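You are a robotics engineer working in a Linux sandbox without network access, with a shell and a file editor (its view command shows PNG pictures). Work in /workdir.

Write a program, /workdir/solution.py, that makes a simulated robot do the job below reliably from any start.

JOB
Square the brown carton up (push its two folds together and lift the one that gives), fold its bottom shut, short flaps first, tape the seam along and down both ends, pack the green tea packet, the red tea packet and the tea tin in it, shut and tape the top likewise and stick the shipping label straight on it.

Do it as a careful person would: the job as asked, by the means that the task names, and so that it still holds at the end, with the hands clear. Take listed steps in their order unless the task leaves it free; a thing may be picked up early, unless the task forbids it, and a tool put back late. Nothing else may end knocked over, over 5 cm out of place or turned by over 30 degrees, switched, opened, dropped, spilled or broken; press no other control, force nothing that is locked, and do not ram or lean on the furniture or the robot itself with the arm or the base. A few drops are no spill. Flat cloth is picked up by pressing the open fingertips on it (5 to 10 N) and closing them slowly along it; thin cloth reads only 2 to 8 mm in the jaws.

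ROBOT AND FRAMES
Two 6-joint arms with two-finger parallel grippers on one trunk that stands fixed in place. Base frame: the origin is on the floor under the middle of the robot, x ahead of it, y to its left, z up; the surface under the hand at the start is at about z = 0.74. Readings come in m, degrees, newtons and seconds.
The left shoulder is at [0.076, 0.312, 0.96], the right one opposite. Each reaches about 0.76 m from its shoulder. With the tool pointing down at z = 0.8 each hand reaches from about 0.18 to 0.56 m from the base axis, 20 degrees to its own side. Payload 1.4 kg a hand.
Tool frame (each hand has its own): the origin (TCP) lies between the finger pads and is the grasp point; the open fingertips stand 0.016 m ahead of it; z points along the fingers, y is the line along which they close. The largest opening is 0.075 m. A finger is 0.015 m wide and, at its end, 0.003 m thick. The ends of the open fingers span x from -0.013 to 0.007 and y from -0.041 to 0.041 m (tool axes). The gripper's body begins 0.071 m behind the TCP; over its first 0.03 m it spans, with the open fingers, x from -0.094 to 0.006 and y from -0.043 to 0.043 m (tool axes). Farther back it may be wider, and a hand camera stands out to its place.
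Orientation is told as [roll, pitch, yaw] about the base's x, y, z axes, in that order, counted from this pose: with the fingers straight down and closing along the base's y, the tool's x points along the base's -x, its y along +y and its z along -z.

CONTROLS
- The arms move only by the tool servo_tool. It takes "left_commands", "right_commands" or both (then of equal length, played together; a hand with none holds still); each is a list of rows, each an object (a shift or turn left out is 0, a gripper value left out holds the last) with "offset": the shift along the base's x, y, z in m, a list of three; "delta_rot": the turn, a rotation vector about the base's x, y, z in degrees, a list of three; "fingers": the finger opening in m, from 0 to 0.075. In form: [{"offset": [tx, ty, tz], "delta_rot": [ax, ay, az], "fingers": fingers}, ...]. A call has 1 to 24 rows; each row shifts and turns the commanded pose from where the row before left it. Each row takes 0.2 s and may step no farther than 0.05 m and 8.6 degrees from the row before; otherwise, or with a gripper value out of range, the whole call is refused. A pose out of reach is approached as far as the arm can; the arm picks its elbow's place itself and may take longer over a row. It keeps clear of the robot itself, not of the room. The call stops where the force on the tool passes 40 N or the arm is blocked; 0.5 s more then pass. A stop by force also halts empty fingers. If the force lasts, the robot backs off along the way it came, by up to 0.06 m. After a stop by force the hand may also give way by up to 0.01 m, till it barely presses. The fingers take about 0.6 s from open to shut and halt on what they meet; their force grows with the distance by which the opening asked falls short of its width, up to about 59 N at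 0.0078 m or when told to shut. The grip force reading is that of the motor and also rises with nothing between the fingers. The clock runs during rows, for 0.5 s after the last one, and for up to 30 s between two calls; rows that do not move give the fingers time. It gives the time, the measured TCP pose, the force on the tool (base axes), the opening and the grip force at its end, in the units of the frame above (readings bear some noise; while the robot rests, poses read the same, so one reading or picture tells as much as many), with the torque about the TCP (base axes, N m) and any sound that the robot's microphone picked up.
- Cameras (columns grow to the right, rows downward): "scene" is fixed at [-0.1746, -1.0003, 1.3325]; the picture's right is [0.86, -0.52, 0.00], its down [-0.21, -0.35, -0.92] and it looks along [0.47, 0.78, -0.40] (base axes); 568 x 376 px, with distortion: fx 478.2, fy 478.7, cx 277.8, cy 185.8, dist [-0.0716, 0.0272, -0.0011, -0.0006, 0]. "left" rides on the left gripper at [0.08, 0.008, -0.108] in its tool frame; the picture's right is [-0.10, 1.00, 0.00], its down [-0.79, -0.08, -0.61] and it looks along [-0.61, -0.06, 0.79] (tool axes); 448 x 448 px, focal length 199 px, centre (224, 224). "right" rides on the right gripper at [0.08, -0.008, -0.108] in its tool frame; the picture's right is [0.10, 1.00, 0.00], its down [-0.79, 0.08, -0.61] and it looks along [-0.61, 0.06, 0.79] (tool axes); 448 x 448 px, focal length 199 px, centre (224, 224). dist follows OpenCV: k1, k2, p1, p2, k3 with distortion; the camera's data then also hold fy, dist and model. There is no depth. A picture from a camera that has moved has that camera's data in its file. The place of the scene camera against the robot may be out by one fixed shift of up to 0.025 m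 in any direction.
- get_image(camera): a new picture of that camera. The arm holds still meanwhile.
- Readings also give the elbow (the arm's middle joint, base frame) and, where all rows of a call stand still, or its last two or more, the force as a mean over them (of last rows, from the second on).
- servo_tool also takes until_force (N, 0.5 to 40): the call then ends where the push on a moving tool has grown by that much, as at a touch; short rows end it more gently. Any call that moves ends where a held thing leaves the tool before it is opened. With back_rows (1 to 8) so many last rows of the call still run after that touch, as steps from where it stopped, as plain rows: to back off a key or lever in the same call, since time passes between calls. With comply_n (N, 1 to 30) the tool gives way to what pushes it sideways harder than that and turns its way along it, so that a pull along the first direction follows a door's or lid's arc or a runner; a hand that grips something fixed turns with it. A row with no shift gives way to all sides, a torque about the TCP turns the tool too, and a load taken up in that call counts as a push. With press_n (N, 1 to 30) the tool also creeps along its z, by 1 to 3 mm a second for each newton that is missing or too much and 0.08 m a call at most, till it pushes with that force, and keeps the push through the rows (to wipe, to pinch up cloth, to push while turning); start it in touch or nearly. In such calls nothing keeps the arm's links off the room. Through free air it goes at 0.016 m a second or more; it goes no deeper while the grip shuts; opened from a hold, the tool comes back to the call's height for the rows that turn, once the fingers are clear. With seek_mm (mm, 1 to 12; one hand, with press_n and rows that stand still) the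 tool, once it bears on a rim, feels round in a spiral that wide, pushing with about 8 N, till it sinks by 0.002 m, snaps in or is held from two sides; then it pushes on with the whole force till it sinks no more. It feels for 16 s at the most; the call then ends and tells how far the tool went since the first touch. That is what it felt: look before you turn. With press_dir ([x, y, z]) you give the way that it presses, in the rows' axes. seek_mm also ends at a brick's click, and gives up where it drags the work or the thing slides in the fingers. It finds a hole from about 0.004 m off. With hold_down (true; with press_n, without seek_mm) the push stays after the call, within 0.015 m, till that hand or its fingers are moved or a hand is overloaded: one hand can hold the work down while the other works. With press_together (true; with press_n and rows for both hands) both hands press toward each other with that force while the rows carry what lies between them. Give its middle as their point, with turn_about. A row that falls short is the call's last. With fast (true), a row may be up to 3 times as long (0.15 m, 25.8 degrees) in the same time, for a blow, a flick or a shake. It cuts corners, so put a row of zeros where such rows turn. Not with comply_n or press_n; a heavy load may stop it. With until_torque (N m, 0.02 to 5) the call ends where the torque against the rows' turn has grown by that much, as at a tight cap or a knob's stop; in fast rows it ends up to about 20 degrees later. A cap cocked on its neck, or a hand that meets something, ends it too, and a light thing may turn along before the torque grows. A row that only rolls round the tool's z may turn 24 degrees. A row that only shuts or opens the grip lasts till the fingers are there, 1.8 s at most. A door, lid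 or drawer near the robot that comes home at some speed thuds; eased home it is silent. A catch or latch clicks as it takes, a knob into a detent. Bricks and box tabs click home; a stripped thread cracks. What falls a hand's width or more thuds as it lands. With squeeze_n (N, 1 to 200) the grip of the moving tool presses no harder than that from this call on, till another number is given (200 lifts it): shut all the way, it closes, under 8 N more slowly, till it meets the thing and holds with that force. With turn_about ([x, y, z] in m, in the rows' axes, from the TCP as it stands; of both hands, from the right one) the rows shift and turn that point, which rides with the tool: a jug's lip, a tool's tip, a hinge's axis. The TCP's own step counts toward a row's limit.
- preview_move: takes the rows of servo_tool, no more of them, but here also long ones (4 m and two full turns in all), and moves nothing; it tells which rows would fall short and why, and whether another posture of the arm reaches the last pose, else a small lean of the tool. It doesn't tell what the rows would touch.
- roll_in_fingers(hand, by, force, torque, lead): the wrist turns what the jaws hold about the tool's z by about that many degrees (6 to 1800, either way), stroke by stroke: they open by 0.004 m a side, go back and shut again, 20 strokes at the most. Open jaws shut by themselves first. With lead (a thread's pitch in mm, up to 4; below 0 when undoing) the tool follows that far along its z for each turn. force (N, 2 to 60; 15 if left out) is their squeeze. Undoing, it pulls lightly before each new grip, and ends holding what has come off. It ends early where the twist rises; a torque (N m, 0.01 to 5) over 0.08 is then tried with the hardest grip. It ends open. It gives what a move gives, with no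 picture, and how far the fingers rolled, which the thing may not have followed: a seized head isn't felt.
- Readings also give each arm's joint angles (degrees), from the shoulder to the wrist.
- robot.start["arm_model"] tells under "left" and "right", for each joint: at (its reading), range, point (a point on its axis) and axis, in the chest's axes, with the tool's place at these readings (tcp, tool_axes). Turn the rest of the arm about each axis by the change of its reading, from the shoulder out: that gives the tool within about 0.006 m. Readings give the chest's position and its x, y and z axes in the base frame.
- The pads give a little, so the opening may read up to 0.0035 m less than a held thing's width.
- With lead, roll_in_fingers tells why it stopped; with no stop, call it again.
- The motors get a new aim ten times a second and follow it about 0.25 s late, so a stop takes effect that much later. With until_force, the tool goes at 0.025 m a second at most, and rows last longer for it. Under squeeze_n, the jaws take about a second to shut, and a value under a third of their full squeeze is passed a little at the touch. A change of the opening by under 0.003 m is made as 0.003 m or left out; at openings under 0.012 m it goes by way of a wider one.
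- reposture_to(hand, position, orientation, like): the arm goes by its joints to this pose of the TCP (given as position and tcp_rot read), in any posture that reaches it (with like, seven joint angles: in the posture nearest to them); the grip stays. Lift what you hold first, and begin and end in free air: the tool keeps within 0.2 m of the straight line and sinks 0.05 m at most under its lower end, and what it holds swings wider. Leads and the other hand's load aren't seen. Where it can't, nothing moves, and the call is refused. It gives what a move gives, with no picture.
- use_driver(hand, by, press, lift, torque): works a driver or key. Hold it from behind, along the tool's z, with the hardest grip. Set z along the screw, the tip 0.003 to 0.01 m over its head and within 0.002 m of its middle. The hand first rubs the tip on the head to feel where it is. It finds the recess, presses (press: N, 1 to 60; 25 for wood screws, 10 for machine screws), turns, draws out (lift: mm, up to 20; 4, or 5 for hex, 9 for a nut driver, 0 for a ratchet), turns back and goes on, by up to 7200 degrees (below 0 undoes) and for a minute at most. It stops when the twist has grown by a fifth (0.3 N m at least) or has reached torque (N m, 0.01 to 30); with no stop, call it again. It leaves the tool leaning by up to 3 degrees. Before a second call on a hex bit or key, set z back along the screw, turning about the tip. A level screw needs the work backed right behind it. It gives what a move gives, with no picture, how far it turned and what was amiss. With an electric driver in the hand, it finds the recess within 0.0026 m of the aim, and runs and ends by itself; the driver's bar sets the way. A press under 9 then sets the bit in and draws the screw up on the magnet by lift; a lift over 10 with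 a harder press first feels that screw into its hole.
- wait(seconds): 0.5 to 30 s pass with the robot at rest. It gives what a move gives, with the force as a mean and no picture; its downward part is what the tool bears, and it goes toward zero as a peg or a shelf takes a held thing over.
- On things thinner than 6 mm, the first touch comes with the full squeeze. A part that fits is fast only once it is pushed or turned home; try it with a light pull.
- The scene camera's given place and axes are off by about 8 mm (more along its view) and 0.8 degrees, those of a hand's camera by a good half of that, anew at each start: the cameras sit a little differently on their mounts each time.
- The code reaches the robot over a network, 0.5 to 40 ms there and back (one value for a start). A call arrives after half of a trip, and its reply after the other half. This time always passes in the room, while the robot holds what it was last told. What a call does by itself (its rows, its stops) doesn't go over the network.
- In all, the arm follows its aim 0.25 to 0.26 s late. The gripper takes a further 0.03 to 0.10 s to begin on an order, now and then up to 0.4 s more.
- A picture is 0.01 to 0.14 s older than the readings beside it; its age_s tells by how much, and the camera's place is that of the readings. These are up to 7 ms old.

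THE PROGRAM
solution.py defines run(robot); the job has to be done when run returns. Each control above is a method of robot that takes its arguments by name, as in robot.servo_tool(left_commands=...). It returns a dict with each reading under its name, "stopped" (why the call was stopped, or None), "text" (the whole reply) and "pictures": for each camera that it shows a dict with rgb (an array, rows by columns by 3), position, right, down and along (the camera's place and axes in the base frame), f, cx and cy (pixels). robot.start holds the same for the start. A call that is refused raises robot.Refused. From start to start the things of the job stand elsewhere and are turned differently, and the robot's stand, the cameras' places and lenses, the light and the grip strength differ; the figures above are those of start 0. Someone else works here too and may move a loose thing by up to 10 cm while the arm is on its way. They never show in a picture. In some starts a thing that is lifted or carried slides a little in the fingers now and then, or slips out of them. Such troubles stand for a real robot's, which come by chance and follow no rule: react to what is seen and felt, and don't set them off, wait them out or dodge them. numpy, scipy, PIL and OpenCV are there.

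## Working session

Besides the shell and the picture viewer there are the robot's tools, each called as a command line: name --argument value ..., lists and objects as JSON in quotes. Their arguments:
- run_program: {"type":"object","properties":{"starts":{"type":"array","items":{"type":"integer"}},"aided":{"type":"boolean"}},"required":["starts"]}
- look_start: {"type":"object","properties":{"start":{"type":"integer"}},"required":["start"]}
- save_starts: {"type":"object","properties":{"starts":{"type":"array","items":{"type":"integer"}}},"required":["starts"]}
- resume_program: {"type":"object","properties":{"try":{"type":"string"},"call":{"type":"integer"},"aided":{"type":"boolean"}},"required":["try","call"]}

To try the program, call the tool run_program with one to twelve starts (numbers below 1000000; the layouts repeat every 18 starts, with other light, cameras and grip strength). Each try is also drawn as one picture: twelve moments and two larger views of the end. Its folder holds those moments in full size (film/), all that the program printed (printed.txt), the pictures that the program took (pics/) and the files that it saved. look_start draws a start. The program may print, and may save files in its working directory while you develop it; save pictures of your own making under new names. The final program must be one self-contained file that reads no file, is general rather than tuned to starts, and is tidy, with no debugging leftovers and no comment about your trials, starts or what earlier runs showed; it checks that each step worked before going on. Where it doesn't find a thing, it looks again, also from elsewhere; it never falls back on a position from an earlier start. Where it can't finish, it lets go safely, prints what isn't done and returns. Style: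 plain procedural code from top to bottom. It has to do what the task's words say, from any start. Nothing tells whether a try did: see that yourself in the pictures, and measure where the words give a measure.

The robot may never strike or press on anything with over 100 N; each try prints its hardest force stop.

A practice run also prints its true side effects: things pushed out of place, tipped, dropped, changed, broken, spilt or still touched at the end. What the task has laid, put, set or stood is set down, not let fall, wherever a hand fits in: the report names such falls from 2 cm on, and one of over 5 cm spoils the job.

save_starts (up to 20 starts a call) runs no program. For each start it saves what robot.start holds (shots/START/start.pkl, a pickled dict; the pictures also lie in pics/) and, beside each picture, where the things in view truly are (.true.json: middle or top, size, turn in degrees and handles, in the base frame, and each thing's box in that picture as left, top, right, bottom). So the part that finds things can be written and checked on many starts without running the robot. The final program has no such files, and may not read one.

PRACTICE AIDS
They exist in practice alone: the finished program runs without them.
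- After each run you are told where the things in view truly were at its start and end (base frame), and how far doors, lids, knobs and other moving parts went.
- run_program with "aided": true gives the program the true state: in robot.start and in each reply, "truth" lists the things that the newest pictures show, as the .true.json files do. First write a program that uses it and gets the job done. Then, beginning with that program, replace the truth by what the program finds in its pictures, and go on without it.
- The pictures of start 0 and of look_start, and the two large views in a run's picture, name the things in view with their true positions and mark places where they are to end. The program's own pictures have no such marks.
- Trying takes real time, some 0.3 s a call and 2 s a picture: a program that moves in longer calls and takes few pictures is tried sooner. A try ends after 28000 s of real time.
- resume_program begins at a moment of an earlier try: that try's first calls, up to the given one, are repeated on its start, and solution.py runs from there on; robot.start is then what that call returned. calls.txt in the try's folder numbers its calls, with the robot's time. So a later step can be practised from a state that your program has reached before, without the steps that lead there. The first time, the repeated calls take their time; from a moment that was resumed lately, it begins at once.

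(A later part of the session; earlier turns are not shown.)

```bash
cd /workdir; cat src/4_motion.py
```

```text
# ---------------------------------------------------------------- moving

def between(rows, times):
    return np.array([np.interp(times, np.arange(len(rows)), column) for column in rows.T]).T


def send(paths, openings, options):
    """Makes one call out of the first rows of joint angles. Gives how many of them it got through, and what ended it early."""
    paths = {hand: np.vstack([S.sent[hand], path[:24]]) for hand, path in paths.items()}
    parts, commands = 1, {}
    for hand, path in paths.items():
        _, tcp, axes = arm(hand, path, NOMINAL)
        length = np.maximum(np.linalg.norm(np.diff(tcp, axis=0), axis=1) / 0.045, np.linalg.norm(turn_between(axes[:-1], axes[1:]), axis=1) / 8)
        parts = np.maximum(parts, np.ceil(length).astype(int))
    times = np.concatenate([k + np.linspace(0, 1, count + 1)[1:] for k, count in enumerate(parts)])[:24]
    rows = {hand: between(path, np.r_[0, times]) for hand, path in paths.items()}
    for hand in paths:
        _, tcp, axes = arm(hand, rows[hand], NOMINAL)
        commands[hand + "_commands"] = [{"offset": shift.tolist(), "delta_rot": twist.tolist()}
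                                        for shift, twist in zip(np.diff(tcp, axis=0), turn_between(axes[:-1], axes[1:]))]
        for row, time in zip(commands[hand + "_commands"], times):
            opening = openings[hand][int(np.ceil(time)) - 1]
            if opening is not None:
                row["fingers"] = S.opening[hand] = float(opening)
    S.reply = S.robot.servo_tool(**commands, **options)
    S.heard += str(S.reply.get("heard") or "")
    if S.reply["stopped"]:
        S.sent.update({hand: read_joints(hand) for hand in paths})
        row = re.search(r"row (\d+)", S.reply["stopped"])
        return int(np.r_[0, times][int(row[1]) - 1 if row else 0]), S.reply["stopped"]
    short = re.findall(r"(left|right) hand out of reach.*?row (\d+).*?short by ([\d.]+) m", S.reply["text"])
    last = int(short[0][1]) if short else len(times)  # a row that falls short ends the call
    S.sent.update({hand: rows[hand][last] for hand in paths})
    for hand, _, miss in short:
        length = np.linalg.norm(commands[hand + "_commands"][last - 1]["offset"]) + 1e-6
        S.sent[hand] = between(rows[hand], [last - min(float(miss) / length, 1)])[0]
    return int(times[last - 1]), "a row fell short" if short else None


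def play(paths, openings, **options):
    """Sends the arms along rows of joint angles. Gives why they were stopped, or None."""
    rows = {hand: [] for hand in paths}
    for hand, path in paths.items():
        for joints in path:
            S.trend[hand] = np.clip(S.trend[hand] + (joints - S.joints[hand]) / 0.8, -1, 1)
            S.joints[hand] = joints
            rows[hand].append(joints + FRICTION_LAG * S.trend[hand])
    done, hitches = 0, 0
    while done < len(path):
        count, stopped = send({hand: rows[hand][done:] for hand in paths}, {hand: openings[hand][done:] for hand in paths}, options)
        done, hitches = done + count, hitches + bool(stopped)
        check_grips()
        if stopped and (hitches > 4 or not re.search("held thing|fell short", stopped)):  # "held thing": fingers came off the carton
            for hand in paths:
                resume_from_reading(hand)
            return stopped
    return None


def check_grips():
    """Notes where the carried things are now. One that has slipped out lies below that place."""
    for hand, name in list(S.carried.items()):
        S.things[name] = state_of(*where(hand))
        if S.reply[hand + "_finger_gap"] < S.opening[hand] - 0.01:
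            S.things[name][2:5] = GUN_HEIGHT if name == "tape gun" else BOARD_TOP, 0, 0
            forget_load(hand)
            raise Trouble(f"the {name} slipped out of the fingers")


def forget_load(hand):
    S.carried.pop(hand, None)
    S.load[hand] = np.zeros((0, 4))


def resume_from_reading(hand):
    S.sent[hand] = S.joints[hand] = read_joints(hand)
    S.bias[hand], S.trend[hand], S.aim[hand] = np.zeros(6), np.zeros(6), Aim(*where(hand))


def loaded(hand, joints, forces):
    """The joint angles to ask for so that the working point bears with these forces."""
    points = tool_at(hand, joints[:, None] + 0.01 * np.eye(7, 6))[0]
    torques = np.einsum("njk,nk->nj", (points[:, :6] - points[:, 6:]) / np.radians(0.01), forces)
    return joints + np.degrees(torques / STIFFNESS)


def move(*moments, step=0.025, stoppable=False, **options):
    """Leads the hands in straight lines through the aims of the moments.

    A moment is a dict with an aim for each moving hand and, where that changes, the carton's state."""
    legs = {hand: [S.aim[hand]] + [moment[hand] for moment in moments] for hand in SIDES if hand in moments[0]}
    counts = 1
    for leg in legs.values():
        counts = np.maximum(counts, [int(max(np.linalg.norm(b.point - a.point) / step, np.linalg.norm(b.force - a.force) / 3,
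                                             np.linalg.norm(turn_between(a.axes, b.axes)) / min(7, 400 * step)) + 0.99)
                                     for a, b in zip(leg, leg[1:])])
    rows, openings = {}, {}
    for hand, leg in legs.items():
        points, axes, forces, openings[hand] = [], [], [], []
        for a, b, count in zip(leg, leg[1:], counts):
            share = np.linspace(0, 1, count + 1)[1:, None]
            points.append(a.point + share * (b.point - a.point))
            axes.append(turn(share * turn_between(a.axes, b.axes)) @ a.axes)
            forces.append(a.force + share * (b.force - a.force))
            openings[hand] += [b.opening] * count
        joints, spare = joints_for(hand, np.vstack(points), np.vstack(axes))
        if spare.min() < -2:
            raise Trouble(f"the {hand} hand cannot reach")
        rows[hand] = np.clip(loaded(hand, joints, np.vstack(forces)) + S.bias[hand], LOWEST - 5 * np.eye(6)[2], HIGHEST)
    S.aim.update({hand: leg[-1]._replace(opening=None) for hand, leg in legs.items()})
    S.push.update({hand: leg[-1].force for hand, leg in legs.items()})
    stopped = play(rows, openings, **options)
    if "carton" in moments[-1]:
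        S.things["carton"] = moments[-1]["carton"].copy()
    if stopped and not stoppable:
        raise Trouble(f"the arm was stopped: {stopped}")
    return stopped


def use(hand, point=FINGERTIP, frame=EYE):
    """Makes another point and other axes of the tool the ones that aims refer to."""
    old_point, old_frame = S.tool[hand]
    axes = S.aim[hand].axes @ old_frame.T
    S.aim[hand] = S.aim[hand]._replace(point=S.aim[hand].point + axes @ (point - old_point), axes=axes @ frame)
    S.tool[hand] = point, frame


def shifted(hand, shift, force=0 * Z, opening=None):
    return Aim(S.aim[hand].point + shift, S.aim[hand].axes, force, opening)


def withdraw(hands, length):
    """Draws hands back along their fingers, and toward the robot where they would not reach."""
    moment = {}
    for hand in hands:
        point, axes = S.aim[hand][:2]
        ends = point - length * axes @ S.tool[hand][1][2] + np.linspace(0, 0.6, 7)[:, None] * length * unit((FEET[hand] - point) * [1, 1, 0])
        moment[hand] = Aim(ends[np.argmax(np.minimum(joints_for(hand, ends, np.array([axes] * 7))[1], 3))], axes)
    move(moment)


def trim(hands, gain=0.8, bearing=None):
    """Corrects for how far the hands are off their aims, but not in a direction where they bear."""
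    for hand in hands:
        point, axes = S.aim[hand][:2]
        if bearing is not None:
            point = point + bearing * ((where(hand)[0] - point) @ bearing)
        S.bias[hand] = np.clip(S.bias[hand] + gain * (joints_for(hand, point, axes)[0] - read_joints(hand)), -6, 6)


def lag(hand):
    return np.linalg.norm(where(hand)[0] - S.aim[hand].point)


def settle(*hands):
    """Brings hands that are in free air onto their aims."""
    for _ in range(3):
        if max(map(lag, hands)) < 0.0015:
            break
        trim(hands)
        move({hand: S.aim[hand] for hand in hands})


def creep(hand, aim, stride=0.02, near_enough=0):
    """Leads a hand straight to its aim in short strides, and gives up where something is in the way."""
    start, way = S.aim[hand], aim.point - S.aim[hand].point
    count = int(np.linalg.norm(way) / stride) + 1
    for share in np.arange(1, count + 1) / count:
        axes = turn(share * turn_between(start.axes, aim.axes)) @ start.axes
        move({hand: Aim(start.point + share * way, axes, aim.force * (share == 1))}, step=0.01)
        point = where(hand)[0]
        if lag(hand) > 0.006 and (aim.point - point) @ unit(way) < near_enough:
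            return
        if (S.aim[hand].point - point) @ unit(way) > 0.012 or lag(hand) > 0.025:
            raise Trouble(f"something is in the {hand} hand's way")
        trim([hand], 0.7, unit(way))


def grip(hand, opening, **options):
    """Opens or shuts the fingers and gives the gap that they reach."""
    play({hand: [S.joints[hand]] * 4}, {hand: [opening] * 4}, **options)
    return S.reply[hand + "_finger_gap"]


def wait(seconds):
    parts = int(np.ceil(seconds / 30))
    for _ in range(parts):
        S.reply = S.robot.wait(seconds=seconds / parts)


def room(without=()):
    """What the arms keep clear of: the table, what stands behind the work, and the things."""
    lean = turn(20 * Y)
    back = Solid(np.array([S.far, 0, TABLE]) + 0.5 * lean[:, 0], lean, (0.5, 2, 2))
    return [box((0, -2, 0), (2, 2, TABLE)), back] + S.unknown + ROBOT_BODY[1:] + all_solids(list(without) + list(S.carried.values()))


def freedom(hand, joints, solids, opening=None):
    """How far an arm at these joint angles is from the solids and from the other arm."""
    balls = arm_balls(hand, joints, opening)
    plinth = clearance(balls[..., :-LINK_BALLS, :], ROBOT_BODY[:1]).min(-1)
    return np.minimum(np.minimum(clearance(balls, solids).min(-1), plinth), arms_gap(balls, arm_balls(OTHER[hand], read_joints(OTHER[hand]))))


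def route(hand, goal, opening):
    """A short smooth way in joint angles that keeps clear of everything, or None."""
    start, solids, random = read_joints(hand), room(), np.random.default_rng(0)
    opening = max(opening or 0, S.opening[hand])
    share = np.linspace(0, 1, 33)[:, None]
    blend = np.hstack([(1 - share) ** 3, 3 * share * (1 - share) ** 2, 3 * share ** 2 * (1 - share), share ** 3])
    ends = freedom(hand, np.array([start, goal]), solids, opening) - 0.004
    needed = np.minimum(0.03, np.minimum(ends[0] + 0.2 * share[:, 0] ** 1.5, ends[1] + 0.2 * (1 - share[:, 0]) ** 1.5))
    lowest, highest = np.minimum(LOWEST - 2, start - 0.1), np.maximum(HIGHEST + 2, start + 0.1)
    controls = np.linspace(start, goal, 4)[None]
    for attempt in range(30):
        ways = blend @ controls
        lack = np.maximum(needed - freedom(hand, ways, solids, opening), 0).sum(1)
        lack += np.maximum(np.maximum(lowest - ways, ways - highest).max((1, 2)), 0) / 100
        best = np.argmin(lack * 1e4 + np.linalg.norm(np.diff(ways, axis=1), axis=2).sum(1))
        if lack[best] == 0:
            return ways[best]
        controls = controls[best] + random.normal(size=(24, 4, 6)) * [[0], [1], [1], [0]] * random.uniform(0, 25, (24, 1, 1))
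        controls[0] = np.linalg.lstsq(blend, ways[best], rcond=None)[0]
    return None


def travel(moment):
    """Takes the hands through free air to their aims, one after the other."""
    aims = {hand: moment[hand] for hand in SIDES if hand in moment}
    waiting = dict(aims)
    for k, hand in enumerate(list(aims) * 3):
        if hand not in waiting:
            continue
        other, (goal, spare) = OTHER[hand], joints_for(hand, *aims[hand][:2])
        if spare < -2:
            raise Trouble(f"the {hand} hand cannot reach")
        taken = arms_gap(arm_balls(hand, goal, aims[hand].opening), arm_balls(other, read_joints(other))) < 0.002
        way = None if taken else route(hand, goal, aims[hand].opening)
        if way is not None:
            follow(hand, way, waiting.pop(hand).opening)
        elif (k > 0 or other not in aims) and not S.push[other].any():
            park(other)
            waiting |= {other: aims[other]} if other in aims else {}
    if waiting:
        raise Trouble("no free way for the arm")


def follow(hand, way, opening=None):
    speed = 5 if hand in S.carried else 7
    length = np.r_[0, np.cumsum(np.abs(np.diff(way, axis=0)).max(1) + 1e-6)]
    marks = length[-1] * (1 - np.cos(np.linspace(0, np.pi, int(1.3 * length[-1] / speed) + 3)[1:])) / 2
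    rows = between(way, np.interp(marks, length, np.arange(len(way))))
    S.bias[hand], S.aim[hand] = np.zeros(6), Aim(*tool_at(hand, way[-1]))
    stopped = play({hand: rows}, {hand: [opening] * len(rows)})
    if not stopped and lag(hand) > 0.012 and S.carried.get(hand) != "tape gun":
        S.sent[hand] = S.joints[hand] = read_joints(hand)  # a row that fell short has shifted the commanded pose
        stopped = play({hand: np.linspace(S.joints[hand], way[-1], 4)[1:]}, {hand: [None] * 3})
    if stopped:
        raise Trouble(f"the arm was stopped: {stopped}")


def park(hand):
    """Draws an arm back to its own side."""
    way = route(hand, np.array([SIDES[hand] * 15, -25, 105, 60, 90, 0]), None)
    if way is None:
        raise Trouble("no free way for the arm")
    follow(hand, way)


def adapt(moments, leeway, tools=None, without=()):
    """Turns the hands about their fingertips as little as reach and room ask for, through all moments.

    `leeway` gives for each hand the turns (in its axes) that cost 1 each. Gives the cost and the tools."""
    tools = {hand: S.tool[hand] if hand in S.carried else (FINGERTIP, EYE) for hand in leeway} | (tools or {})
    solids = room(["carton", *without]) + ROBOT_BODY[:1]
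    cartons = [solids_of("carton", moment.get("carton")) for moment in moments]
    columns = np.cumsum([0] + [len(turns) for turns in leeway.values()])

    def tool_for(hand, shares):
        twist = np.broadcast_to(EYE, (len(shares), 3, 3))
        for share, vector in zip(shares.T, leeway[hand]):
            twist = turn(-share[:, None] * vector) @ twist
        return FINGERTIP + twist @ (tools[hand][0] - FINGERTIP), twist @ tools[hand][1]

    def cost(trials):
        total, balls = (trials ** 2).sum(1), {}
        for hand, first, last in zip(leeway, columns, columns[1:]):
            point, frame = tool_for(hand, trials[:, first:last])
            opening = S.opening[hand]
            for k, moment in enumerate(moments):
                if hand in moment:
                    opening = opening if moment[hand].opening is None else moment[hand].opening
                    axes = moment[hand].axes @ np.swapaxes(frame, 1, 2)
                    joints, spare = solve(hand, moment[hand].point - apply(axes, point), axes)
                    balls[hand, k] = arm_balls(hand, joints, opening)
                    gap = clearance(balls[hand, k][:, TIP_BALLS:HAND_BALLS], cartons[k] + solids).min(1)
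                    gap = np.minimum(gap, clearance(balls[hand, k][:, -LINK_BALLS:], cartons[k] + solids[:-1]).min(1) - 0.01)
                    gap = np.minimum(gap, clearance(balls[hand, k][:, 2:TIP_BALLS], solids[1:]).min(1) + 0.006)
                    if (OTHER[hand], k) in balls:
                        gap = np.minimum(gap, arms_gap(balls[hand, k], balls[OTHER[hand], k]) + 0.002)
                    total += (np.maximum(8 - spare, 0) / 2) ** 2 + (np.maximum(0.008 - gap, 0) / 0.003) ** 2
        return total

    random, best = np.random.default_rng(0), np.zeros((1, columns[-1]))
    for scale in (1, 1, 0.7, 0.5, 0.35, 0.25, 0.15, 0.1):
        if not columns[-1] or cost(best[:1])[0] < 0.3:
            break
        spread = scale * random.normal(size=(120, columns[-1])) * (random.random((120, columns[-1])) < 0.7)
        trials = np.vstack([best, best[random.integers(len(best), size=120)] + spread])
        best = trials[np.argsort(cost(trials))[:5]]
    return cost(best[:1])[0], {hand: tuple(part[0] for part in tool_for(hand, best[:1, first:last]))
                               for hand, first, last in zip(leeway, columns, columns[1:])}


def turn_hands(moments, leeway, tools=None, without=()):
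    for hand, tool in adapt(moments, leeway, tools, without)[1].items():
        use(hand, *tool)


def face(hand, target, distance, near=None, slant=Z):
    """Takes a hand's camera to where it sees the target from about a slant, with joint angles near the given ones."""
    random, near = np.random.default_rng(0), read_joints(hand) if near is None else near
    tilt, toward, roll, stretch = random.uniform([0, -180, -180, 0.75], [65, 180, 180, 1.25], (12000, 4)).T
    sight = pointing(tilt, toward, roll)
    axes, aslant = sight @ turn(7 * Y), np.degrees(np.arccos(-sight[:, :, 2] @ unit(slant)))
    joints, spare = solve(hand, target - apply(axes, S.mount[hand][0] + (distance * stretch)[:, None] * unit(Z - 0.12 * X)), axes)
    cost = (((joints - near) / [30, 40, 40, 40, 40, 50]) ** 2).sum(1) + ((stretch - 1) / 0.15) ** 2 + 1000 * (spare < 5)
    cost += (aslant / (40 if slant is Z else 12)) ** 4
    best = np.argsort(cost)[:300]
    cost = cost[best] + 1000 * np.maximum(0.04 - freedom(hand, joints[best], room()), 0)
    travel({hand: Aim(*tool_at(hand, joints[best[cost.argmin()]]))})


def glance(hand, target, distance, near=None):
    face(hand, target, distance, near)
    wait(0.5)
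    return snap(hand)


def back_off():
    """Takes the hands out of touch: first against the way they pushed, then up."""
    for step in ("sideways", "up", "up"):
        paths = {}
        for hand in SIDES:
            resume_from_reading(hand)
            if step == "sideways":
                ways = [-0.015 * unit(S.push[hand] * [1, 1, 0] + 1e-6 * Z)]
            else:
                ways = [0.05 * unit(Z * rise - reading(hand)[1][:, 2]) for rise in (20, 1, 0.2)]
            if freedom(hand, S.joints[hand], room()) < 0.03 and (step == "up" or S.push[hand][:2].any()):
                joints, spare = joints_for(hand, S.aim[hand].point + ways, np.array([S.aim[hand].axes] * len(ways)))
                best = np.argmax(np.minimum(freedom(hand, joints, room()), 0) + np.minimum(spare, 0) - 0.01 * np.arange(len(ways)))
                paths[hand] = np.linspace(S.joints[hand], np.clip(joints[best], LOWEST, HIGHEST), 6)[1:]
        if paths:
            play(paths, {hand: [None] * 5 for hand in paths})
    for hand in SIDES:
        resume_from_reading(hand)
        S.push[hand] = 0 * Z
```

```bash
cd /workdir; cat src/5_survey.py; cat dev/wrapper.py; ls runs/084_start148/pics | tail -20
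```

```text
# ---------------------------------------------------------------- the first look round

def begin(robot):
    S.robot, S.reply, S.heard, S.mount, S.taped = robot, robot.start, "", {}, False
    S.slots = [(end, far) for end in (-1, 1) for far in (True, False)]  # the free places in the carton
    S.calibration, S.things, S.carried, S.taken_from, S.gun_shift = np.zeros(40), {}, {}, {}, np.zeros(6)
    S.far, S.unknown = 0.56, [box((0.17, -2, 0), (2, 2, TABLE + 0.13))]
    S.tool = {hand: (FINGERTIP, EYE) for hand in SIDES}
    S.load = {hand: np.zeros((0, 4)) for hand in SIDES}
    S.opening, S.push = dict.fromkeys(SIDES, OPEN), dict.fromkeys(SIDES, 0 * Z)
    S.sent, S.joints, S.bias, S.trend, S.aim = {}, {}, {}, {}, {}
    for hand in SIDES:
        resume_from_reading(hand)
        make_view(hand, robot.start["pictures"][hand])


# For each hand: the y of the spot to look at, and the joint angles to look from.
TOUR = {"right": [(-0.55, (-35, -15, 95, 65, 90, 0)), (-0.5, (5, 0, 90, 70, 60, 60)), (-0.3, (-20, -10, 100, 60, 110, -50)),
                  (-0.2, (30, 10, 80, 70, 70, 90)), (-0.1, (15, -15, 100, 55, 100, 0)), (-0.1, (40, 15, 85, 65, 80, -80))],
        "left": [(0.1, (0, -10, 95, 65, 70, 0)), (0.0, (-35, 10, 85, 65, 100, 80)), (0.0, (-15, 15, 80, 70, 70, -70)),
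                 (-0.15, (-60, 0, 95, 55, 115, -20)), (-0.2, (-45, 25, 70, 60, 90, 40))]}


def tour():
    views = [snap(camera) for camera in ("scene", *SIDES)]
    for hand, stops in TOUR.items():
        park(OTHER[hand])
        for y, near in stops:
            views.append(glance(hand, np.array([0.44, y, TABLE]), 0.42, np.array(near)))
            if len(views) == 4:
                views.append(snap("scene"))
    park("left")
    return views + [snap("scene")]


def doubt_of(name, place, twist):
    """How far off a thing that stands on the table may be."""
    doubt = np.zeros(len(S.things[name]))
    doubt[[0, 1, YAW]] = place, place, twist * (name != "tea tin")
    return doubt


def discover(name, views):
    """Looks for a thing where it was found before and all over the table. Gives how well the pictures bear it out."""
    tried = [(search(views, name, 0.012, 6), S.things[name])] if name in S.things else []
    if name == "carton":
        S.things[name] = np.r_[0.47, -0.2, TABLE + 0.006, 90, 0, 90, 2, np.zeros(8)]
    else:
        S.things[name] = np.array([0.47, -0.2, GUN_HEIGHT if name == "tape gun" else BOARD_TOP, 0, 0, 0])
    search(views, name, np.array([0.3, 0.55]), {"carton": 45, "tea tin": 0, "tape gun": 180, "feeder": 180}.get(name, 90))
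    score, S.things[name] = max(tried + [(search(views, name, 0.012, 6), S.things[name])], key=lambda pair: pair[0])
    return score / len(views)


def recognise(views):
    """Finds the things in the pictures and calibrates the arms and the cameras by them."""
    S.calibration, S.information, S.things = np.zeros(40), np.diag(CALIBRATION_DOUBT ** -2), {}
    for view in views:
        place_camera(view)
    for hand in SIDES:
        calibrate_mount(hand, [view for view in views if view.camera == hand])
    unlearned = S.calibration.copy(), S.information.copy()
    scores = {name: discover(name, [view for view in views if view.camera == "scene"]) for name in ("carton", "feeder") + ITEMS}
    S.things = {name: S.things[name] for name in scores if scores[name] >= min(0.8, max(scores.values()) - 0.15)}
    for slack in (0.015, 0.004, 0):
        for view in views:
            align(view, slack)
        S.calibration, S.information = unlearned
        found, _ = fit(views, {name: doubt_of(name, 0.05, 10) for name in S.things}, (6, 5, 4, 3, 3, 2), learn=True)
        if not slack:
            return found
        for view in views:
            view.error = np.zeros(6)
            place_camera(view)
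        for name in ("carton", "feeder", "tape gun") + ITEMS:
            discover(name, views)
        for board, name, offset in (("tea board", "feeder", [-0.07, 0, 0]), ("gun board", "tape gun", [-0.14, 0.048, 0])):
            state = S.things[name]
            S.things[board] = np.r_[(state[:3] + axes_of(state) @ offset)[:2], TABLE, state[3:]]
            search(views, board, 0.045, 12)


def lay_out():
    """Notes the free stretch of the table between the two boards, and the place to work at."""
    tea, gun = corners(solids_of("tea board")), corners(solids_of("gun board"))
    S.near, S.far = min(tea[:, 0].min(), gun[:, 0].min()), max(tea[:, 0].max(), gun[:, 0].max()) + 0.015
    S.right_end, S.left_end = gun[:, 1].max(), tea[:, 1].min()
    S.unknown = [box((S.near - 0.02, tea[:, 1].max() + 0.045, 0), (2, 2, TABLE + 0.065))]
    S.spot = np.array([max(min(0.42, S.far - 0.2), S.near + 0.075), S.left_end - 0.145, 0])
    S.taping_spot = np.minimum(S.spot, [1, max(-0.235, S.right_end + 0.17), 0])
    S.packing_spot = np.minimum(S.spot, [1, max(-0.285 + 0.65 * (S.spot[0] - 0.42), S.left_end - 0.25), 0])


def survey():
    found = recognise(tour())
    if min(found.values()) < 0.37:
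        S.calibration, S.things = np.zeros(40), {}
        raise Trouble(f"the {min(found, key=found.get)} was not found")
    lay_out()


# ---------------------------------------------------------------- looking again

def best_state(views, name, states, parts):
    """The state at which the pictures bear these parts of a thing out best."""
    others, scores = all_solids([name]) + ROBOT_BODY, []
    for state in states:
        solids = solids_of(name, state)
        blockers = others + [solid for k, solid in enumerate(solids) if k not in parts]
        scores.append(sum(evidence(view, features(view, [solids[k] for k in parts], blockers), state[:3], np.zeros((1, 6)), 3)[0]
                          for view in views))
    return states[int(np.argmax(scores))].copy()


def locate(views, name):
    """Finds a thing where it was thought to be, or farther off if it fits clearly better there."""
    before = S.things[name].copy()
    search(views, name, 0.13, 45 * (name != "tea tin"))
    far_score, far_state = search(views, name, 0.01, 4 * (name != "tea tin")), S.things[name]
    S.things[name] = before
    if search(views, name, 0.015, 5 * (name != "tea tin")) < far_score - 0.15:
        S.things[name] = far_state


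def likeliest(views, name, guesses, reach):
    """The states that the pictures bear out best within a reach of some guesses, the best one first."""
    tried = []
    for guess in guesses:
        S.things[name] = guess.copy()
        tried.append((search(views, name, np.array(reach), 15 * (name != "tea tin")), S.things[name]))
    tried.sort(key=lambda pair: -pair[0])
    return [state for score, state in tried[:4] if score > tried[0][0] - 0.25]


def refine(views, name, state, flaps, far=True):
    """Fits a thing to the pictures, the carton with some of its flaps.

    Gives the share of its edges that was found, the doubt that is left, and its state."""
    doubt, S.things[name] = doubt_of(name, 0.01, 3), state.copy()
    if far:
        locate(views, name)
    for flap in flaps:
        states = np.repeat([S.things[name]], 30, 0)
        states[:, flap] = np.linspace(-45, 100, 30)
        S.things[name] = best_state(views, name, states, [3 * ((flap - BOTTOM[0]) % 4) + 1 + (flap >= TOP[0])])
        doubt[flap] = 5
    doubt[2] = 0.002
    if name == "carton":
        doubt[WALLS] = 5
    found, unsure = fit(views, landmarks() | {name: doubt})
    if name == "carton":
        S.things[name] = resting(name, S.things[name])
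    return found[name], unsure[name][:2].max(), S.things[name].copy()


def skewed(walls, share=0):
    """The carton's state at another angle of its walls. Its long walls take a share of the change."""
    state = S.things["carton"].copy()
    state[YAW] += share * (walls - state[WALLS]) * np.cos(np.radians(state[ROLL]))
    state[WALLS] = walls
    return resting("carton", state)


def measure(views, name, guesses, flaps):
    """Finds the state of a thing at which most of its edges are seen. Tells how unsure its place stays."""
    before = S.things[name].copy()
    fits = [refine(views, name, likeliest(views, name, guesses, (0.05, 0.09))[0] if guesses else before, flaps)]
    if np.linalg.norm(S.things[name][:2] - before[:2]) > 0.04 or (guesses and fits[0][0] < 0.42):
        # A thing that is half hidden may seem to fit elsewhere, or in another shape.
        fits += [refine(views, name, state, flaps, False) for state in likeliest(views, name, guesses or [before], (0.012, 0.035))]
    found, unsure, state = max(fits, key=lambda result: result[0])
    S.things[name] = state.copy()
    if name == "carton" and found < 0.42 and state[WALLS] > 45 and state[BOTTOM[0]] < 75:
        # Without tape the carton is easily skewed.
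        guesses = [state] + [skewed(walls, 0.6) for walls in range(35, 105, 7)]
        fits.append(refine(views, name, likeliest(views, name, guesses, (0.05, 0.09))[0], flaps))
    found, unsure, S.things[name] = max(fits, key=lambda result: result[0])
    return unsure if found > 0.3 else np.inf


def landmarks():
    return {name: doubt_of(name, 0.0007, 0.3) for name in S.things if name not in S.carried.values()}


def measure_grip(views, hand):
    """Fits a carried thing to the pictures, and notes how it lies in the fingers."""
    name = S.carried[hand]
    state, (_, tcp, tool) = S.things[name], arm(hand, read_joints(hand))
    shown = [(view, features(view, solids_of(name), all_solids([name]))) for view in views]
    spread = np.array([0.005, 0.002, 0.005, 2, 6, 2]) * np.kron(np.eye(2), tool)

    def score(moves, blur):
        unlikely = (np.linalg.solve(spread, moves.T) ** 2).sum(0)
        return sum(evidence(view, feature, tcp, moves, blur) for view, feature in shown) - 0.01 * unlikely

    slip = anneal(score, np.random.default_rng(0).normal(size=(1500, 6)) @ spread.T, np.array([0.001] * 3 + [0.5] * 3))[0]
    S.things[name] = state_of(tcp + slip[:3] + turn(slip[3:]) @ (state[:3] - tcp), turn(slip[3:]) @ axes_of(state))
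    found, _ = fit(views, landmarks() | {name: np.array([0.004] * 3 + [1.5] * 3)})
    if found[name] > 0.3:
        use(hand, (S.things[name][:3] - tcp) @ tool, tool.T @ axes_of(S.things[name]))
    S.things[name] = state_of(*where(hand))


def look(name, guesses=(), flaps=(), within=0.002):
    """Finds a thing again, if need be from elsewhere. Tells whether it and the hands stayed put."""
    before, points = S.things[name].copy(), corners(solids_of(name))
    wait(0.5)
    S.views = [snap(camera) for camera in ("scene", *SIDES) if camera == "scene" or camera in S.carried or in_field(camera, points)]
    if measure(S.views, name, guesses, flaps) < within:
        for hand in S.carried:
            if S.carried[hand] == "tape gun":
                measure_grip(S.views, hand)
        return np.linalg.norm(S.things[name][:2] - before[:2]) < 0.015 and abs(S.things[name][YAW] - before[YAW]) < 8
    for hand in sorted(set(SIDES) - set(S.carried), key=lambda hand: np.linalg.norm(FEET[hand] - before[:3])):
        S.things[name] = before.copy()
        S.views.append(glance(hand, points.mean(0), 0.35))
        if measure(S.views, name, guesses, flaps) < 1.5 * within:
            return False
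    S.things[name] = before
    raise Trouble(f"the {name} was not found")


def approach(plan, leeway, name="carton", tools=None, within=0.002):
    """Takes the hands to the first moment of a plan, and plans anew by a last look from there."""
    for attempt in range(4):
        moments = plan()
        turn_hands(moments, leeway, tools, [name] if name in GRIPPED else [])
        travel(moments[0])
        if look(name, within=within * (1 + attempt)):
            return plan()
    raise Trouble(f"the {name} does not stay where it is")


import sys; sys.path.insert(0,'/workdir/dev')
import spy
def run(robot): spy.go(robot)
939_right.json
939_right.png
941_scene.json
941_scene.png
942_left.json
942_left.png
943_right.json
943_right.png
947_scene.json
947_scene.png
948_left.json
948_left.png
949_right.json
949_right.png
964_scene.json
964_scene.png
965_left.json
965_left.png
966_right.json
966_right.png
```

```bash
cd /workdir; cat dev/spy.py | head -120; ls runs/084_start148/pics | sort -n | tail -70 | grep png | tr '\n' ' '; ls runs/084_start148/film
```

```text
"""dev wrapper: logs calls and truth"""
import sys,pickle,time,json,glob,os,traceback,numpy as np; sys.path.insert(0,'/workdir/dev')
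import main as M
from main import *
np.set_printoptions(precision=4,suppress=True,linewidth=220)
def body_points(th):
    t=np.radians(th); d=0.15*np.array([-np.cos(t),np.sin(t),0]); A=np.array([.105,0,0]); B=-A; U=np.array([0,0,1.])
    mids=dict(front=0*A,right=B+d/2,back=d,left=A+d/2); out={}
    nrm=dict(front=-Y,back=Y,right=np.array([-np.sin(t),-np.cos(t),0]),left=np.array([np.sin(t),np.cos(t),0]))
    for k,m in mids.items():
        out[(k+' wall' if k!='front' else 'brown carton','centre')]=m+0.0017*nrm[k]
        hz=0.0505 if k in('front','back') else 0.047
        out[(k+' top flap','pivot')]=m+0.0017*nrm[k]+hz*U; out[(k+' bottom flap','pivot')]=m+0.0017*nrm[k]-hz*U
    out[('right wall','pivot')]=B; out[('back wall','pivot')]=B+d; out[('left wall','pivot')]=A+d
    return out
def true_carton(T):
    try:
        th=T['left wall']['now'] if 'left wall' in T else T['right wall']['now'] if 'right wall' in T else 180-T['back wall']['now']
        B=body_points(th); ks=[k for k in B if k[0] in T]
        P=np.array([B[k] for k in ks]); Q=np.array([T[k[0]][k[1]] for k in ks])
        R=Rotation.align_vectors(Q-Q.mean(0),P-P.mean(0))[0].as_matrix(); o=Q.mean(0)-R@P.mean(0)
        c=o+R@(B[('back wall','centre')]-[0,0.0017,0])/2
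        fl=[T.get(f'{w} {e} flap',{}).get('now',np.nan) for e in ('bottom','top') for w in ('front','back','left','right')]
        return np.r_[c,Rotation.from_matrix(R).as_euler('xyz',degrees=True),th,fl]
    except Exception as e: return None
def fmt(s):
    if s is None: return '?'
    o='(%.0f %.0f %.0f) r%.0f p%.0f y%.1f'%(*(np.array(s[:3])*1000),s[3]%360 if s[3]%360<350 else s[3]%360-360,s[4],s[5])
    if len(s)>6: o+=' w%.1f ['%s[6]+' '.join('%.0f'%x for x in s[7:11])+'|'+' '.join('%.0f'%x for x in s[11:])+']'
    return o
NAMES={'tape gun':'red tape gun','label':'shipping label','feeder':'shipping label'}
class Spy:
    def __init__(s,robot):
        s.r=robot; s.start=robot.start; s.Refused=robot.Refused; s.truth={}; s.packets=[]; s.all={}; s.n=0; s.t=robot.start.get('t',0)
        s.f=open('notes.txt','w',buffering=1); s.g=open('log.txt','w',buffering=1); s.take(robot.start)
    def take(s,r):
        if r.get('truth'):
            s.truth={t['name'].replace('brown carton ',''):t for t in r['truth']}; s.all.update(s.truth); s.packets=[t for t in r['truth'] if t['name']=='tea packet']
        if 't' in r: s.t=r['t']
        return r
    def note(s,*a): print(f'[{s.n} {s.t:.0f}s]',*a,file=s.f); print(f'[{s.n} {s.t:.0f}s] ##',*a,file=s.g)
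    def true(s,name):
        if name=='carton': return fmt(true_carton(s.truth))
        name0=name; t=s.truth.get(NAMES.get(name,name.removeprefix('tipped ')))
        if 'packet' in name and s.packets: t=min(s.packets,key=lambda t:np.linalg.norm(np.array(t['centre'])-S.things[name][:3]))
        if not t: return '?'
        return '(%.0f %.0f %.0f) y%s t%s'%(*(np.array(t['centre'])*1000),t.get('yaw'),t.get('tilt'))+(' h%s'%(np.array(t['handles'][0])*1000).round() if t.get('handles') else '')
    def __getattr__(s,k):
        def call(**kw):
            r=s.take(getattr(s.r,k)(**kw)); s.n+=1
            if r.get('stopped') and 'until_force' not in kw: s.note('  STOP',r['stopped'][:110])
            if 'out of reach' in r.get('text',''): s.note('  SHORT',[l for l in r['text'].split('\n') if 'out of reach' in l][0].replace('out of reach, approached as far as the arm can','')[:130])
            if r.get('heard'): s.note('  HEARD',str(r['heard'])[:80])
            try:
                if k!='get_image':
                    old=S.reply; S.reply=r; fr=[f.name for f in traceback.extract_stack() if f.filename.endswith('main.py')]
                    o=[]
                    for h in SIDES:
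                        if h+'_commands' in kw:
                            p,R=where(h); o.append('%s e=%s/%.0f F=%s g%.0f'%(h[0],((p-S.aim[h].point)*1000).round().astype(int),np.linalg.norm(turn_between(R,S.aim[h].axes)),np.round(r[h+'_contact_force']).astype(int),r[h+'_finger_gap']*1000))
                    S.reply=old
                    print(f'[{s.n} {s.t:.0f}s]','/'.join(x for x in fr if x not in ('do','play','send','run'))[-34:],*o,s.true('carton'),*[s.true(n) for n in S.carried.values()],file=s.g)
                else: print(f'[{s.n}] pic',kw['camera'],file=s.g)
            except Exception as e: print('log?',repr(e),file=s.g)
            return r
        return call
    def save(s,k):
        D={a:b for a,b in vars(S).items() if a not in('robot','reply','views')}
        pickle.dump(dict(S=D,k=k,n=s.n,all=s.all,p=np.r_[S.reply['left_position'],S.reply['right_position']]),open(f'state_{s.t:.1f}_{s.n}_{k}.pkl','wb'))
def wrap_fn(name,after):
    f=getattr(M,name)
    def g(*a,**k):
        t=time.process_time(); r=f(*a,**k); after(r,time.process_time()-t,*a,**k); return r
    setattr(M,name,g)
def slim(v): return SimpleNamespace(**{k:x for k,x in vars(v).items() if k not in('shade','maps','free','lens')},lens={k:x for k,x in v.lens.items() if k!='rgb'})
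def instrument(spy):
    f=M.measure
    def keep(views,*a,**k):
        pickle.dump(dict(S={a:b for a,b in vars(S).items() if a not in('robot','reply','views')},views=[slim(v) for v in views],a=a,k=k,truth=spy.truth),open(f'look_{spy.n}.pkl','wb'))
        return f(views,*a,**k)
    M.measure=keep
    wrap_fn('measure',lambda r,dt,views,name,*a,**k: spy.note('  look',name,'%.1f'%(r*1000),''.join(v.camera[0] for v in views),'%.2f'%S.found if hasattr(S,'found') else '',fmt(S.things[name]),'TRUE',spy.true(name),'cpu%.0f'%dt))
    wrap_fn('adapt',lambda r,dt,*a,**k: spy.note('  adapt %.1f'%r[0],'cpu%.0f'%dt) if r[0]>6 and 'turn_hands' in [f.name for f in traceback.extract_stack()] else None)
    wrap_fn('taped_share',lambda r,dt,*a: spy.note('  taped %.2f'%r))
    wrap_fn('measure_grip',lambda r,dt,views,hand: spy.note('  grip',S.carried[hand],(S.tool[hand][0]*1000).round(),fmt(S.things[S.carried[hand]]),'TRUE',spy.true(S.carried[hand])))
    wrap_fn('fit',lambda r,dt,views,doubts,*a,**k: setattr(S,'found',min(r[0][n] for n in doubts if doubts[n][0]>0.005)) if any(d[0]>0.005 for d in doubts.values()) else None)
def instrument2(spy):
    f=M.trim
    def trim2(hands,*a,**k):
        fr=[x.name for x in traceback.extract_stack()]
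        if 'creep' in fr and 'pack' in fr and 'take' not in fr and lag('right')>0.008:
            spy.note('  LAG',(joints_for('right',*S.aim['right'][:2])[0]-read_joints('right')).round(1),'q',read_joints('right').round(),'T',S.reply['right_wrist_torque'],'F',S.reply['right_contact_force'])
            spy.get_image(camera='scene'); spy.get_image(camera='right')
        return f(hands,*a,**k)
    M.trim=trim2
    wrap_fn('wait',lambda r,dt,s: spy.note('  swung',spy.true('carton')) if 'carry' in [x.name for x in traceback.extract_stack()][-4:] else None)
    wrap_fn('let_go',lambda r,dt,hand,op,state: spy.note('  let go at',fmt(state[:6])))
def inject(spy):
    top=[t for t in spy.start.get('truth',[]) if 'inside top' in t['name'] or t['name']=='tea tin']
    tin=[t for t in spy.start.get('truth',[]) if t['name']=='tea tin']
    if tin and tin[0]['centre'][1]<-0.02: spy.note('no injection'); return
    rng=np.random.default_rng(int(abs(spy.start['left_position'][0])*1e5+abs(spy.start['right_position'][1])*1e5)); done=set(); f=M.follow
    if rng.random()<0.6: done.add('tape gun')
    def follow2(hand,way,opening=None):
        name=S.carried.get(hand)
        if not name or name=='label' or name.removeprefix('tipped ') in done: return f(hand,way,opening)
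        if name=='tape gun' and len(S.slots)==4: return f(hand,way,opening)
        done.add(name.removeprefix('tipped ')); cg=M.check_grips; how='moving'
        if name!='tape gun' and rng.random()<0.6:
            for ang in rng.permutation([60,-60]).tolist()+[40,-40]:
                a=S.aim[hand]
                try: M.move({hand:a._replace(point=a.point+0.03*Z,axes=a.axes@turn(ang*X))},step=0.015); how='tilt%d'%ang; break
                except Trouble as e:
                    if 'cannot reach' not in str(e): raise
        cg(); M.check_grips=lambda:None
        try:
            if how=='moving':
                _play=M.play
                def play2(paths,openings,**o):
                    rows=paths[hand]; k=max(1,int(rng.uniform(0.1,0.3 if name=='tape gun' else 0.55)*len(rows))); rows=rows[:k+3]; M.play=_play
915_scene.png 916_left.png 917_right.png 921_scene.png 922_left.png 923_right.png 937_scene.png 938_left.png 939_right.png 941_scene.png 942_left.png 943_right.png 947_scene.png 948_left.png 949_right.png 964_scene.png 965_left.png 966_right.png 1020_scene.png 1021_right.png 1033_scene.png 1034_left.png 1035_right.png 1039_scene.png 1040_left.png 1041_right.png 1044_scene.png 1045_left.png 1046_right.png 1057_scene.png 1058_left.png 1059_right.png 1069_scene.png 1070_left.png 1071_right.png 00_0s.png
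01_213s.png
02_725s.png
03_869s.png
04_948s.png
05_1158s.png
06_1212s.png
07_1284s.png
08_1321s.png
09_1373s.png
10_1501s.png
11_1523s.png
```

View /workdir/runs/084_start148/film.png

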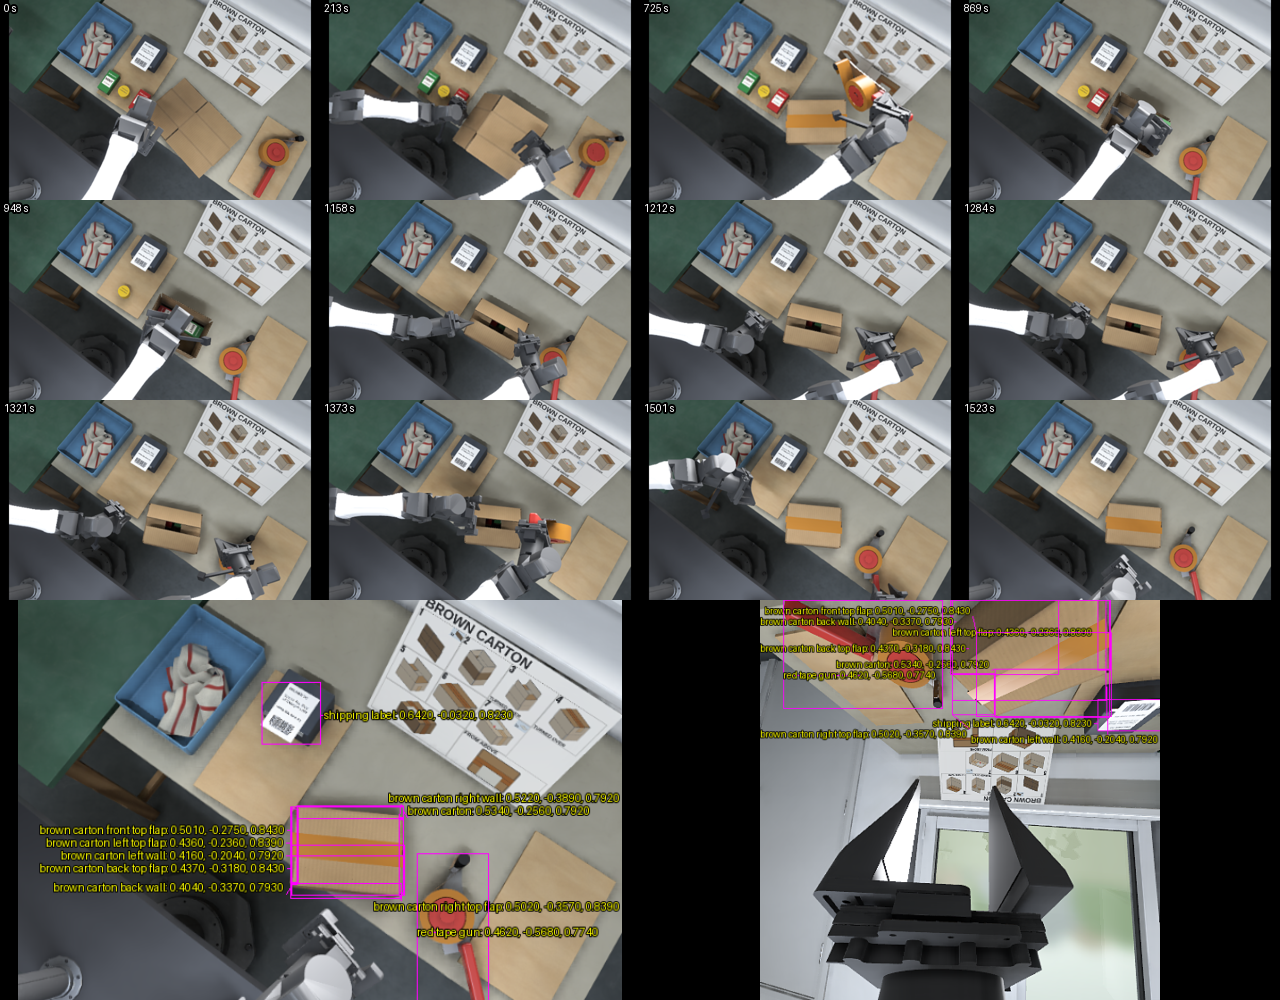

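```bash
cd /workdir; cat dev/d2.py; cat dev/all.sh dev/f.sh dev/build.sh; for d in runs/0[78]*; do s=${d##*start}; if [ $((s % 18)) -eq 4 ] || [ $((s % 18)) -eq 3 ]; then echo $d layout $((s%18)); head -5 $d/printed.txt | cut -c1-150; fi; done; nproc
```

```text
import sys; sys.path.insert(0,'/workdir/dev')
from dry import *
import os
A,B=map(int,os.environ.get('K','1,99').split(','))
def f():
    if A>2: S.things['carton'][WALLS]=90; S.things['carton']=placed(S.spot if A<8 else S.packing_spot,90 if A<8 else 100,90 if A==3 else 180 if A<8 else 360)
    if A>4: S.things['carton'][BOTTOM[2:]]=88
    if A>5: S.things['carton'][BOTTOM[:2]]=53 if A==6 else 90
    if A==7: S.things['carton'][YAW]=122; S.things['carton'][:2]=S.taping_spot[:2]
    if A>10:
        for n in ITEMS: S.things[n][:2]=S.spot[:2]
    if A>11: S.things['carton'][TOP[2:]]=88
    if A>12: S.things['carton'][TOP[:2]]=53 if A==13 else 90
    if A>13: S.things["carton"][YAW]=122; S.things["carton"][:2]=S.taping_spot[:2]
    if os.environ.get('RETRY'): S.things['carton'][BOTTOM[:2]]=53,35
    S.things['carton']=resting('carton',S.things['carton'])
    for k,(n,s) in enumerate(STEPS):
        if A<=k<=B: OUT.append('#%d'%k); s()
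for st in map(int,sys.argv[1:]): dry(st,f)
#!/bin/sh
sh /workdir/dev/build.sh; (python $1 0 1 2 3 4 5 6 7 16 > /tmp/o1 2>&1 &  python $1 8 9 10 11 12 13 14 15 17 > /tmp/o2 2>&1; wait); cat /tmp/o1 /tmp/o2 | cut -c1-${2:-260}
sed 's/#[0-9]* \(#\)/\1/g; s/#[0-9]* \(#\)/\1/g;s/#[0-9]* \(#\)/\1/g; s/#[0-9]* \(#\)/\1/g; s/ [0-9]*s sim [0-9]*s//; s/ #[0-9]*$//'
#!/bin/sh
cat /workdir/src/[0-9]*.py > /workdir/dev/main.py
runs/072_start57 layout 3
Could not tape the bottom: a stretch of the seam or an end is bare.
Could not pack the tea tin: the tea tin slipped out of the fingers.
runs/072_start58 layout 4
Could not push the carton's folds together: the left hand cannot reach.
Could not tape the bottom: a stretch of the seam or an end is bare.
runs/076_start76 layout 4
Could not push the carton's folds together: the carton stays flat.
Could not tape the bottom: something is in the right hand's way.
Could not tape the bottom: the left hand cannot reach.
Could not tape the bottom: the right hand cannot reach.
runs/078_start3 layout 3
runs/078_start4 layout 4
runs/079_start93 layout 3
runs/079_start94 layout 4
Could not push the carton's folds together: the left hand cannot reach.
Could not push the carton's folds together: the carton stays flat.
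Could not push the carton's folds together: the carton stays flat.
runs/080_start112 layout 4
Could not tape the bottom: the tape does not run in one piece from the near end.
Could not pack the tea tin: the tea tin slipped out of the fingers.
Could not pack the tea tin: the fingers missed the tea tin.
Could not pack the tea tin: the tea tin was not found.
Not done: pack the tea tin; fold the short top flaps; fold the long top flaps; tape the top; lay the tape gun as it was; stick the label on; draw the 
runs/081_start112 layout 4
Could not tape the bottom: the tape does not run in one piece from the near end.
Could not tape the bottom: the right hand cannot reach.
Could not tape the bottom: the right hand cannot reach.
runs/081_start129 layout 3
Could not pack the green tea packet: the green tea packet slipped out of the fingers.
Could not pack the red tea packet: the red tea packet slipped out of the fingers.
Could not pack the tea tin: the tea tin slipped out of the fingers.
Could not tape the top: the tape gun slipped out of the fingers.
Could not tape the top: the right hand cannot reach.
runs/081_start130 layout 4
Could not turn its bottom up: the carton slipped from between the hands.
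Could not tape the bottom: the tape does not run in one piece from the near end.
Could not tape the bottom: the right hand cannot reach.
Could not tape the bottom: the right hand cannot reach.
runs/082_start130 layout 4
Could not tape the bottom: no free way for the arm.
Could not tape the bottom: no free way for the arm.
Could not tape the bottom: no free way for the arm.
runs/083_start130 layout 4
runs/084_start147 layout 3
Could not turn its bottom up: the carton slipped from between the hands.
Could not fold the short bottom flaps: a flap stands up again.
Could not fold the short bottom flaps: the left hand cannot reach.
Could not fold the short bottom flaps: the left hand cannot reach.
Not done: fold the short bottom flaps; fold the long bottom flaps; tape the bottom; turn the carton upright; pack the green tea packet; pack the red t
runs/084_start148 layout 4
Could not pack the tea tin: something is in the right hand's way.
Could not tape the top: the carton does not go to its place.
Could not lay the tape gun as it was: something is in the right hand's way.
Could not lay the tape gun as it was: something is in the right hand's way.
Could not lay the tape gun as it was: the right hand cannot reach.
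2
```

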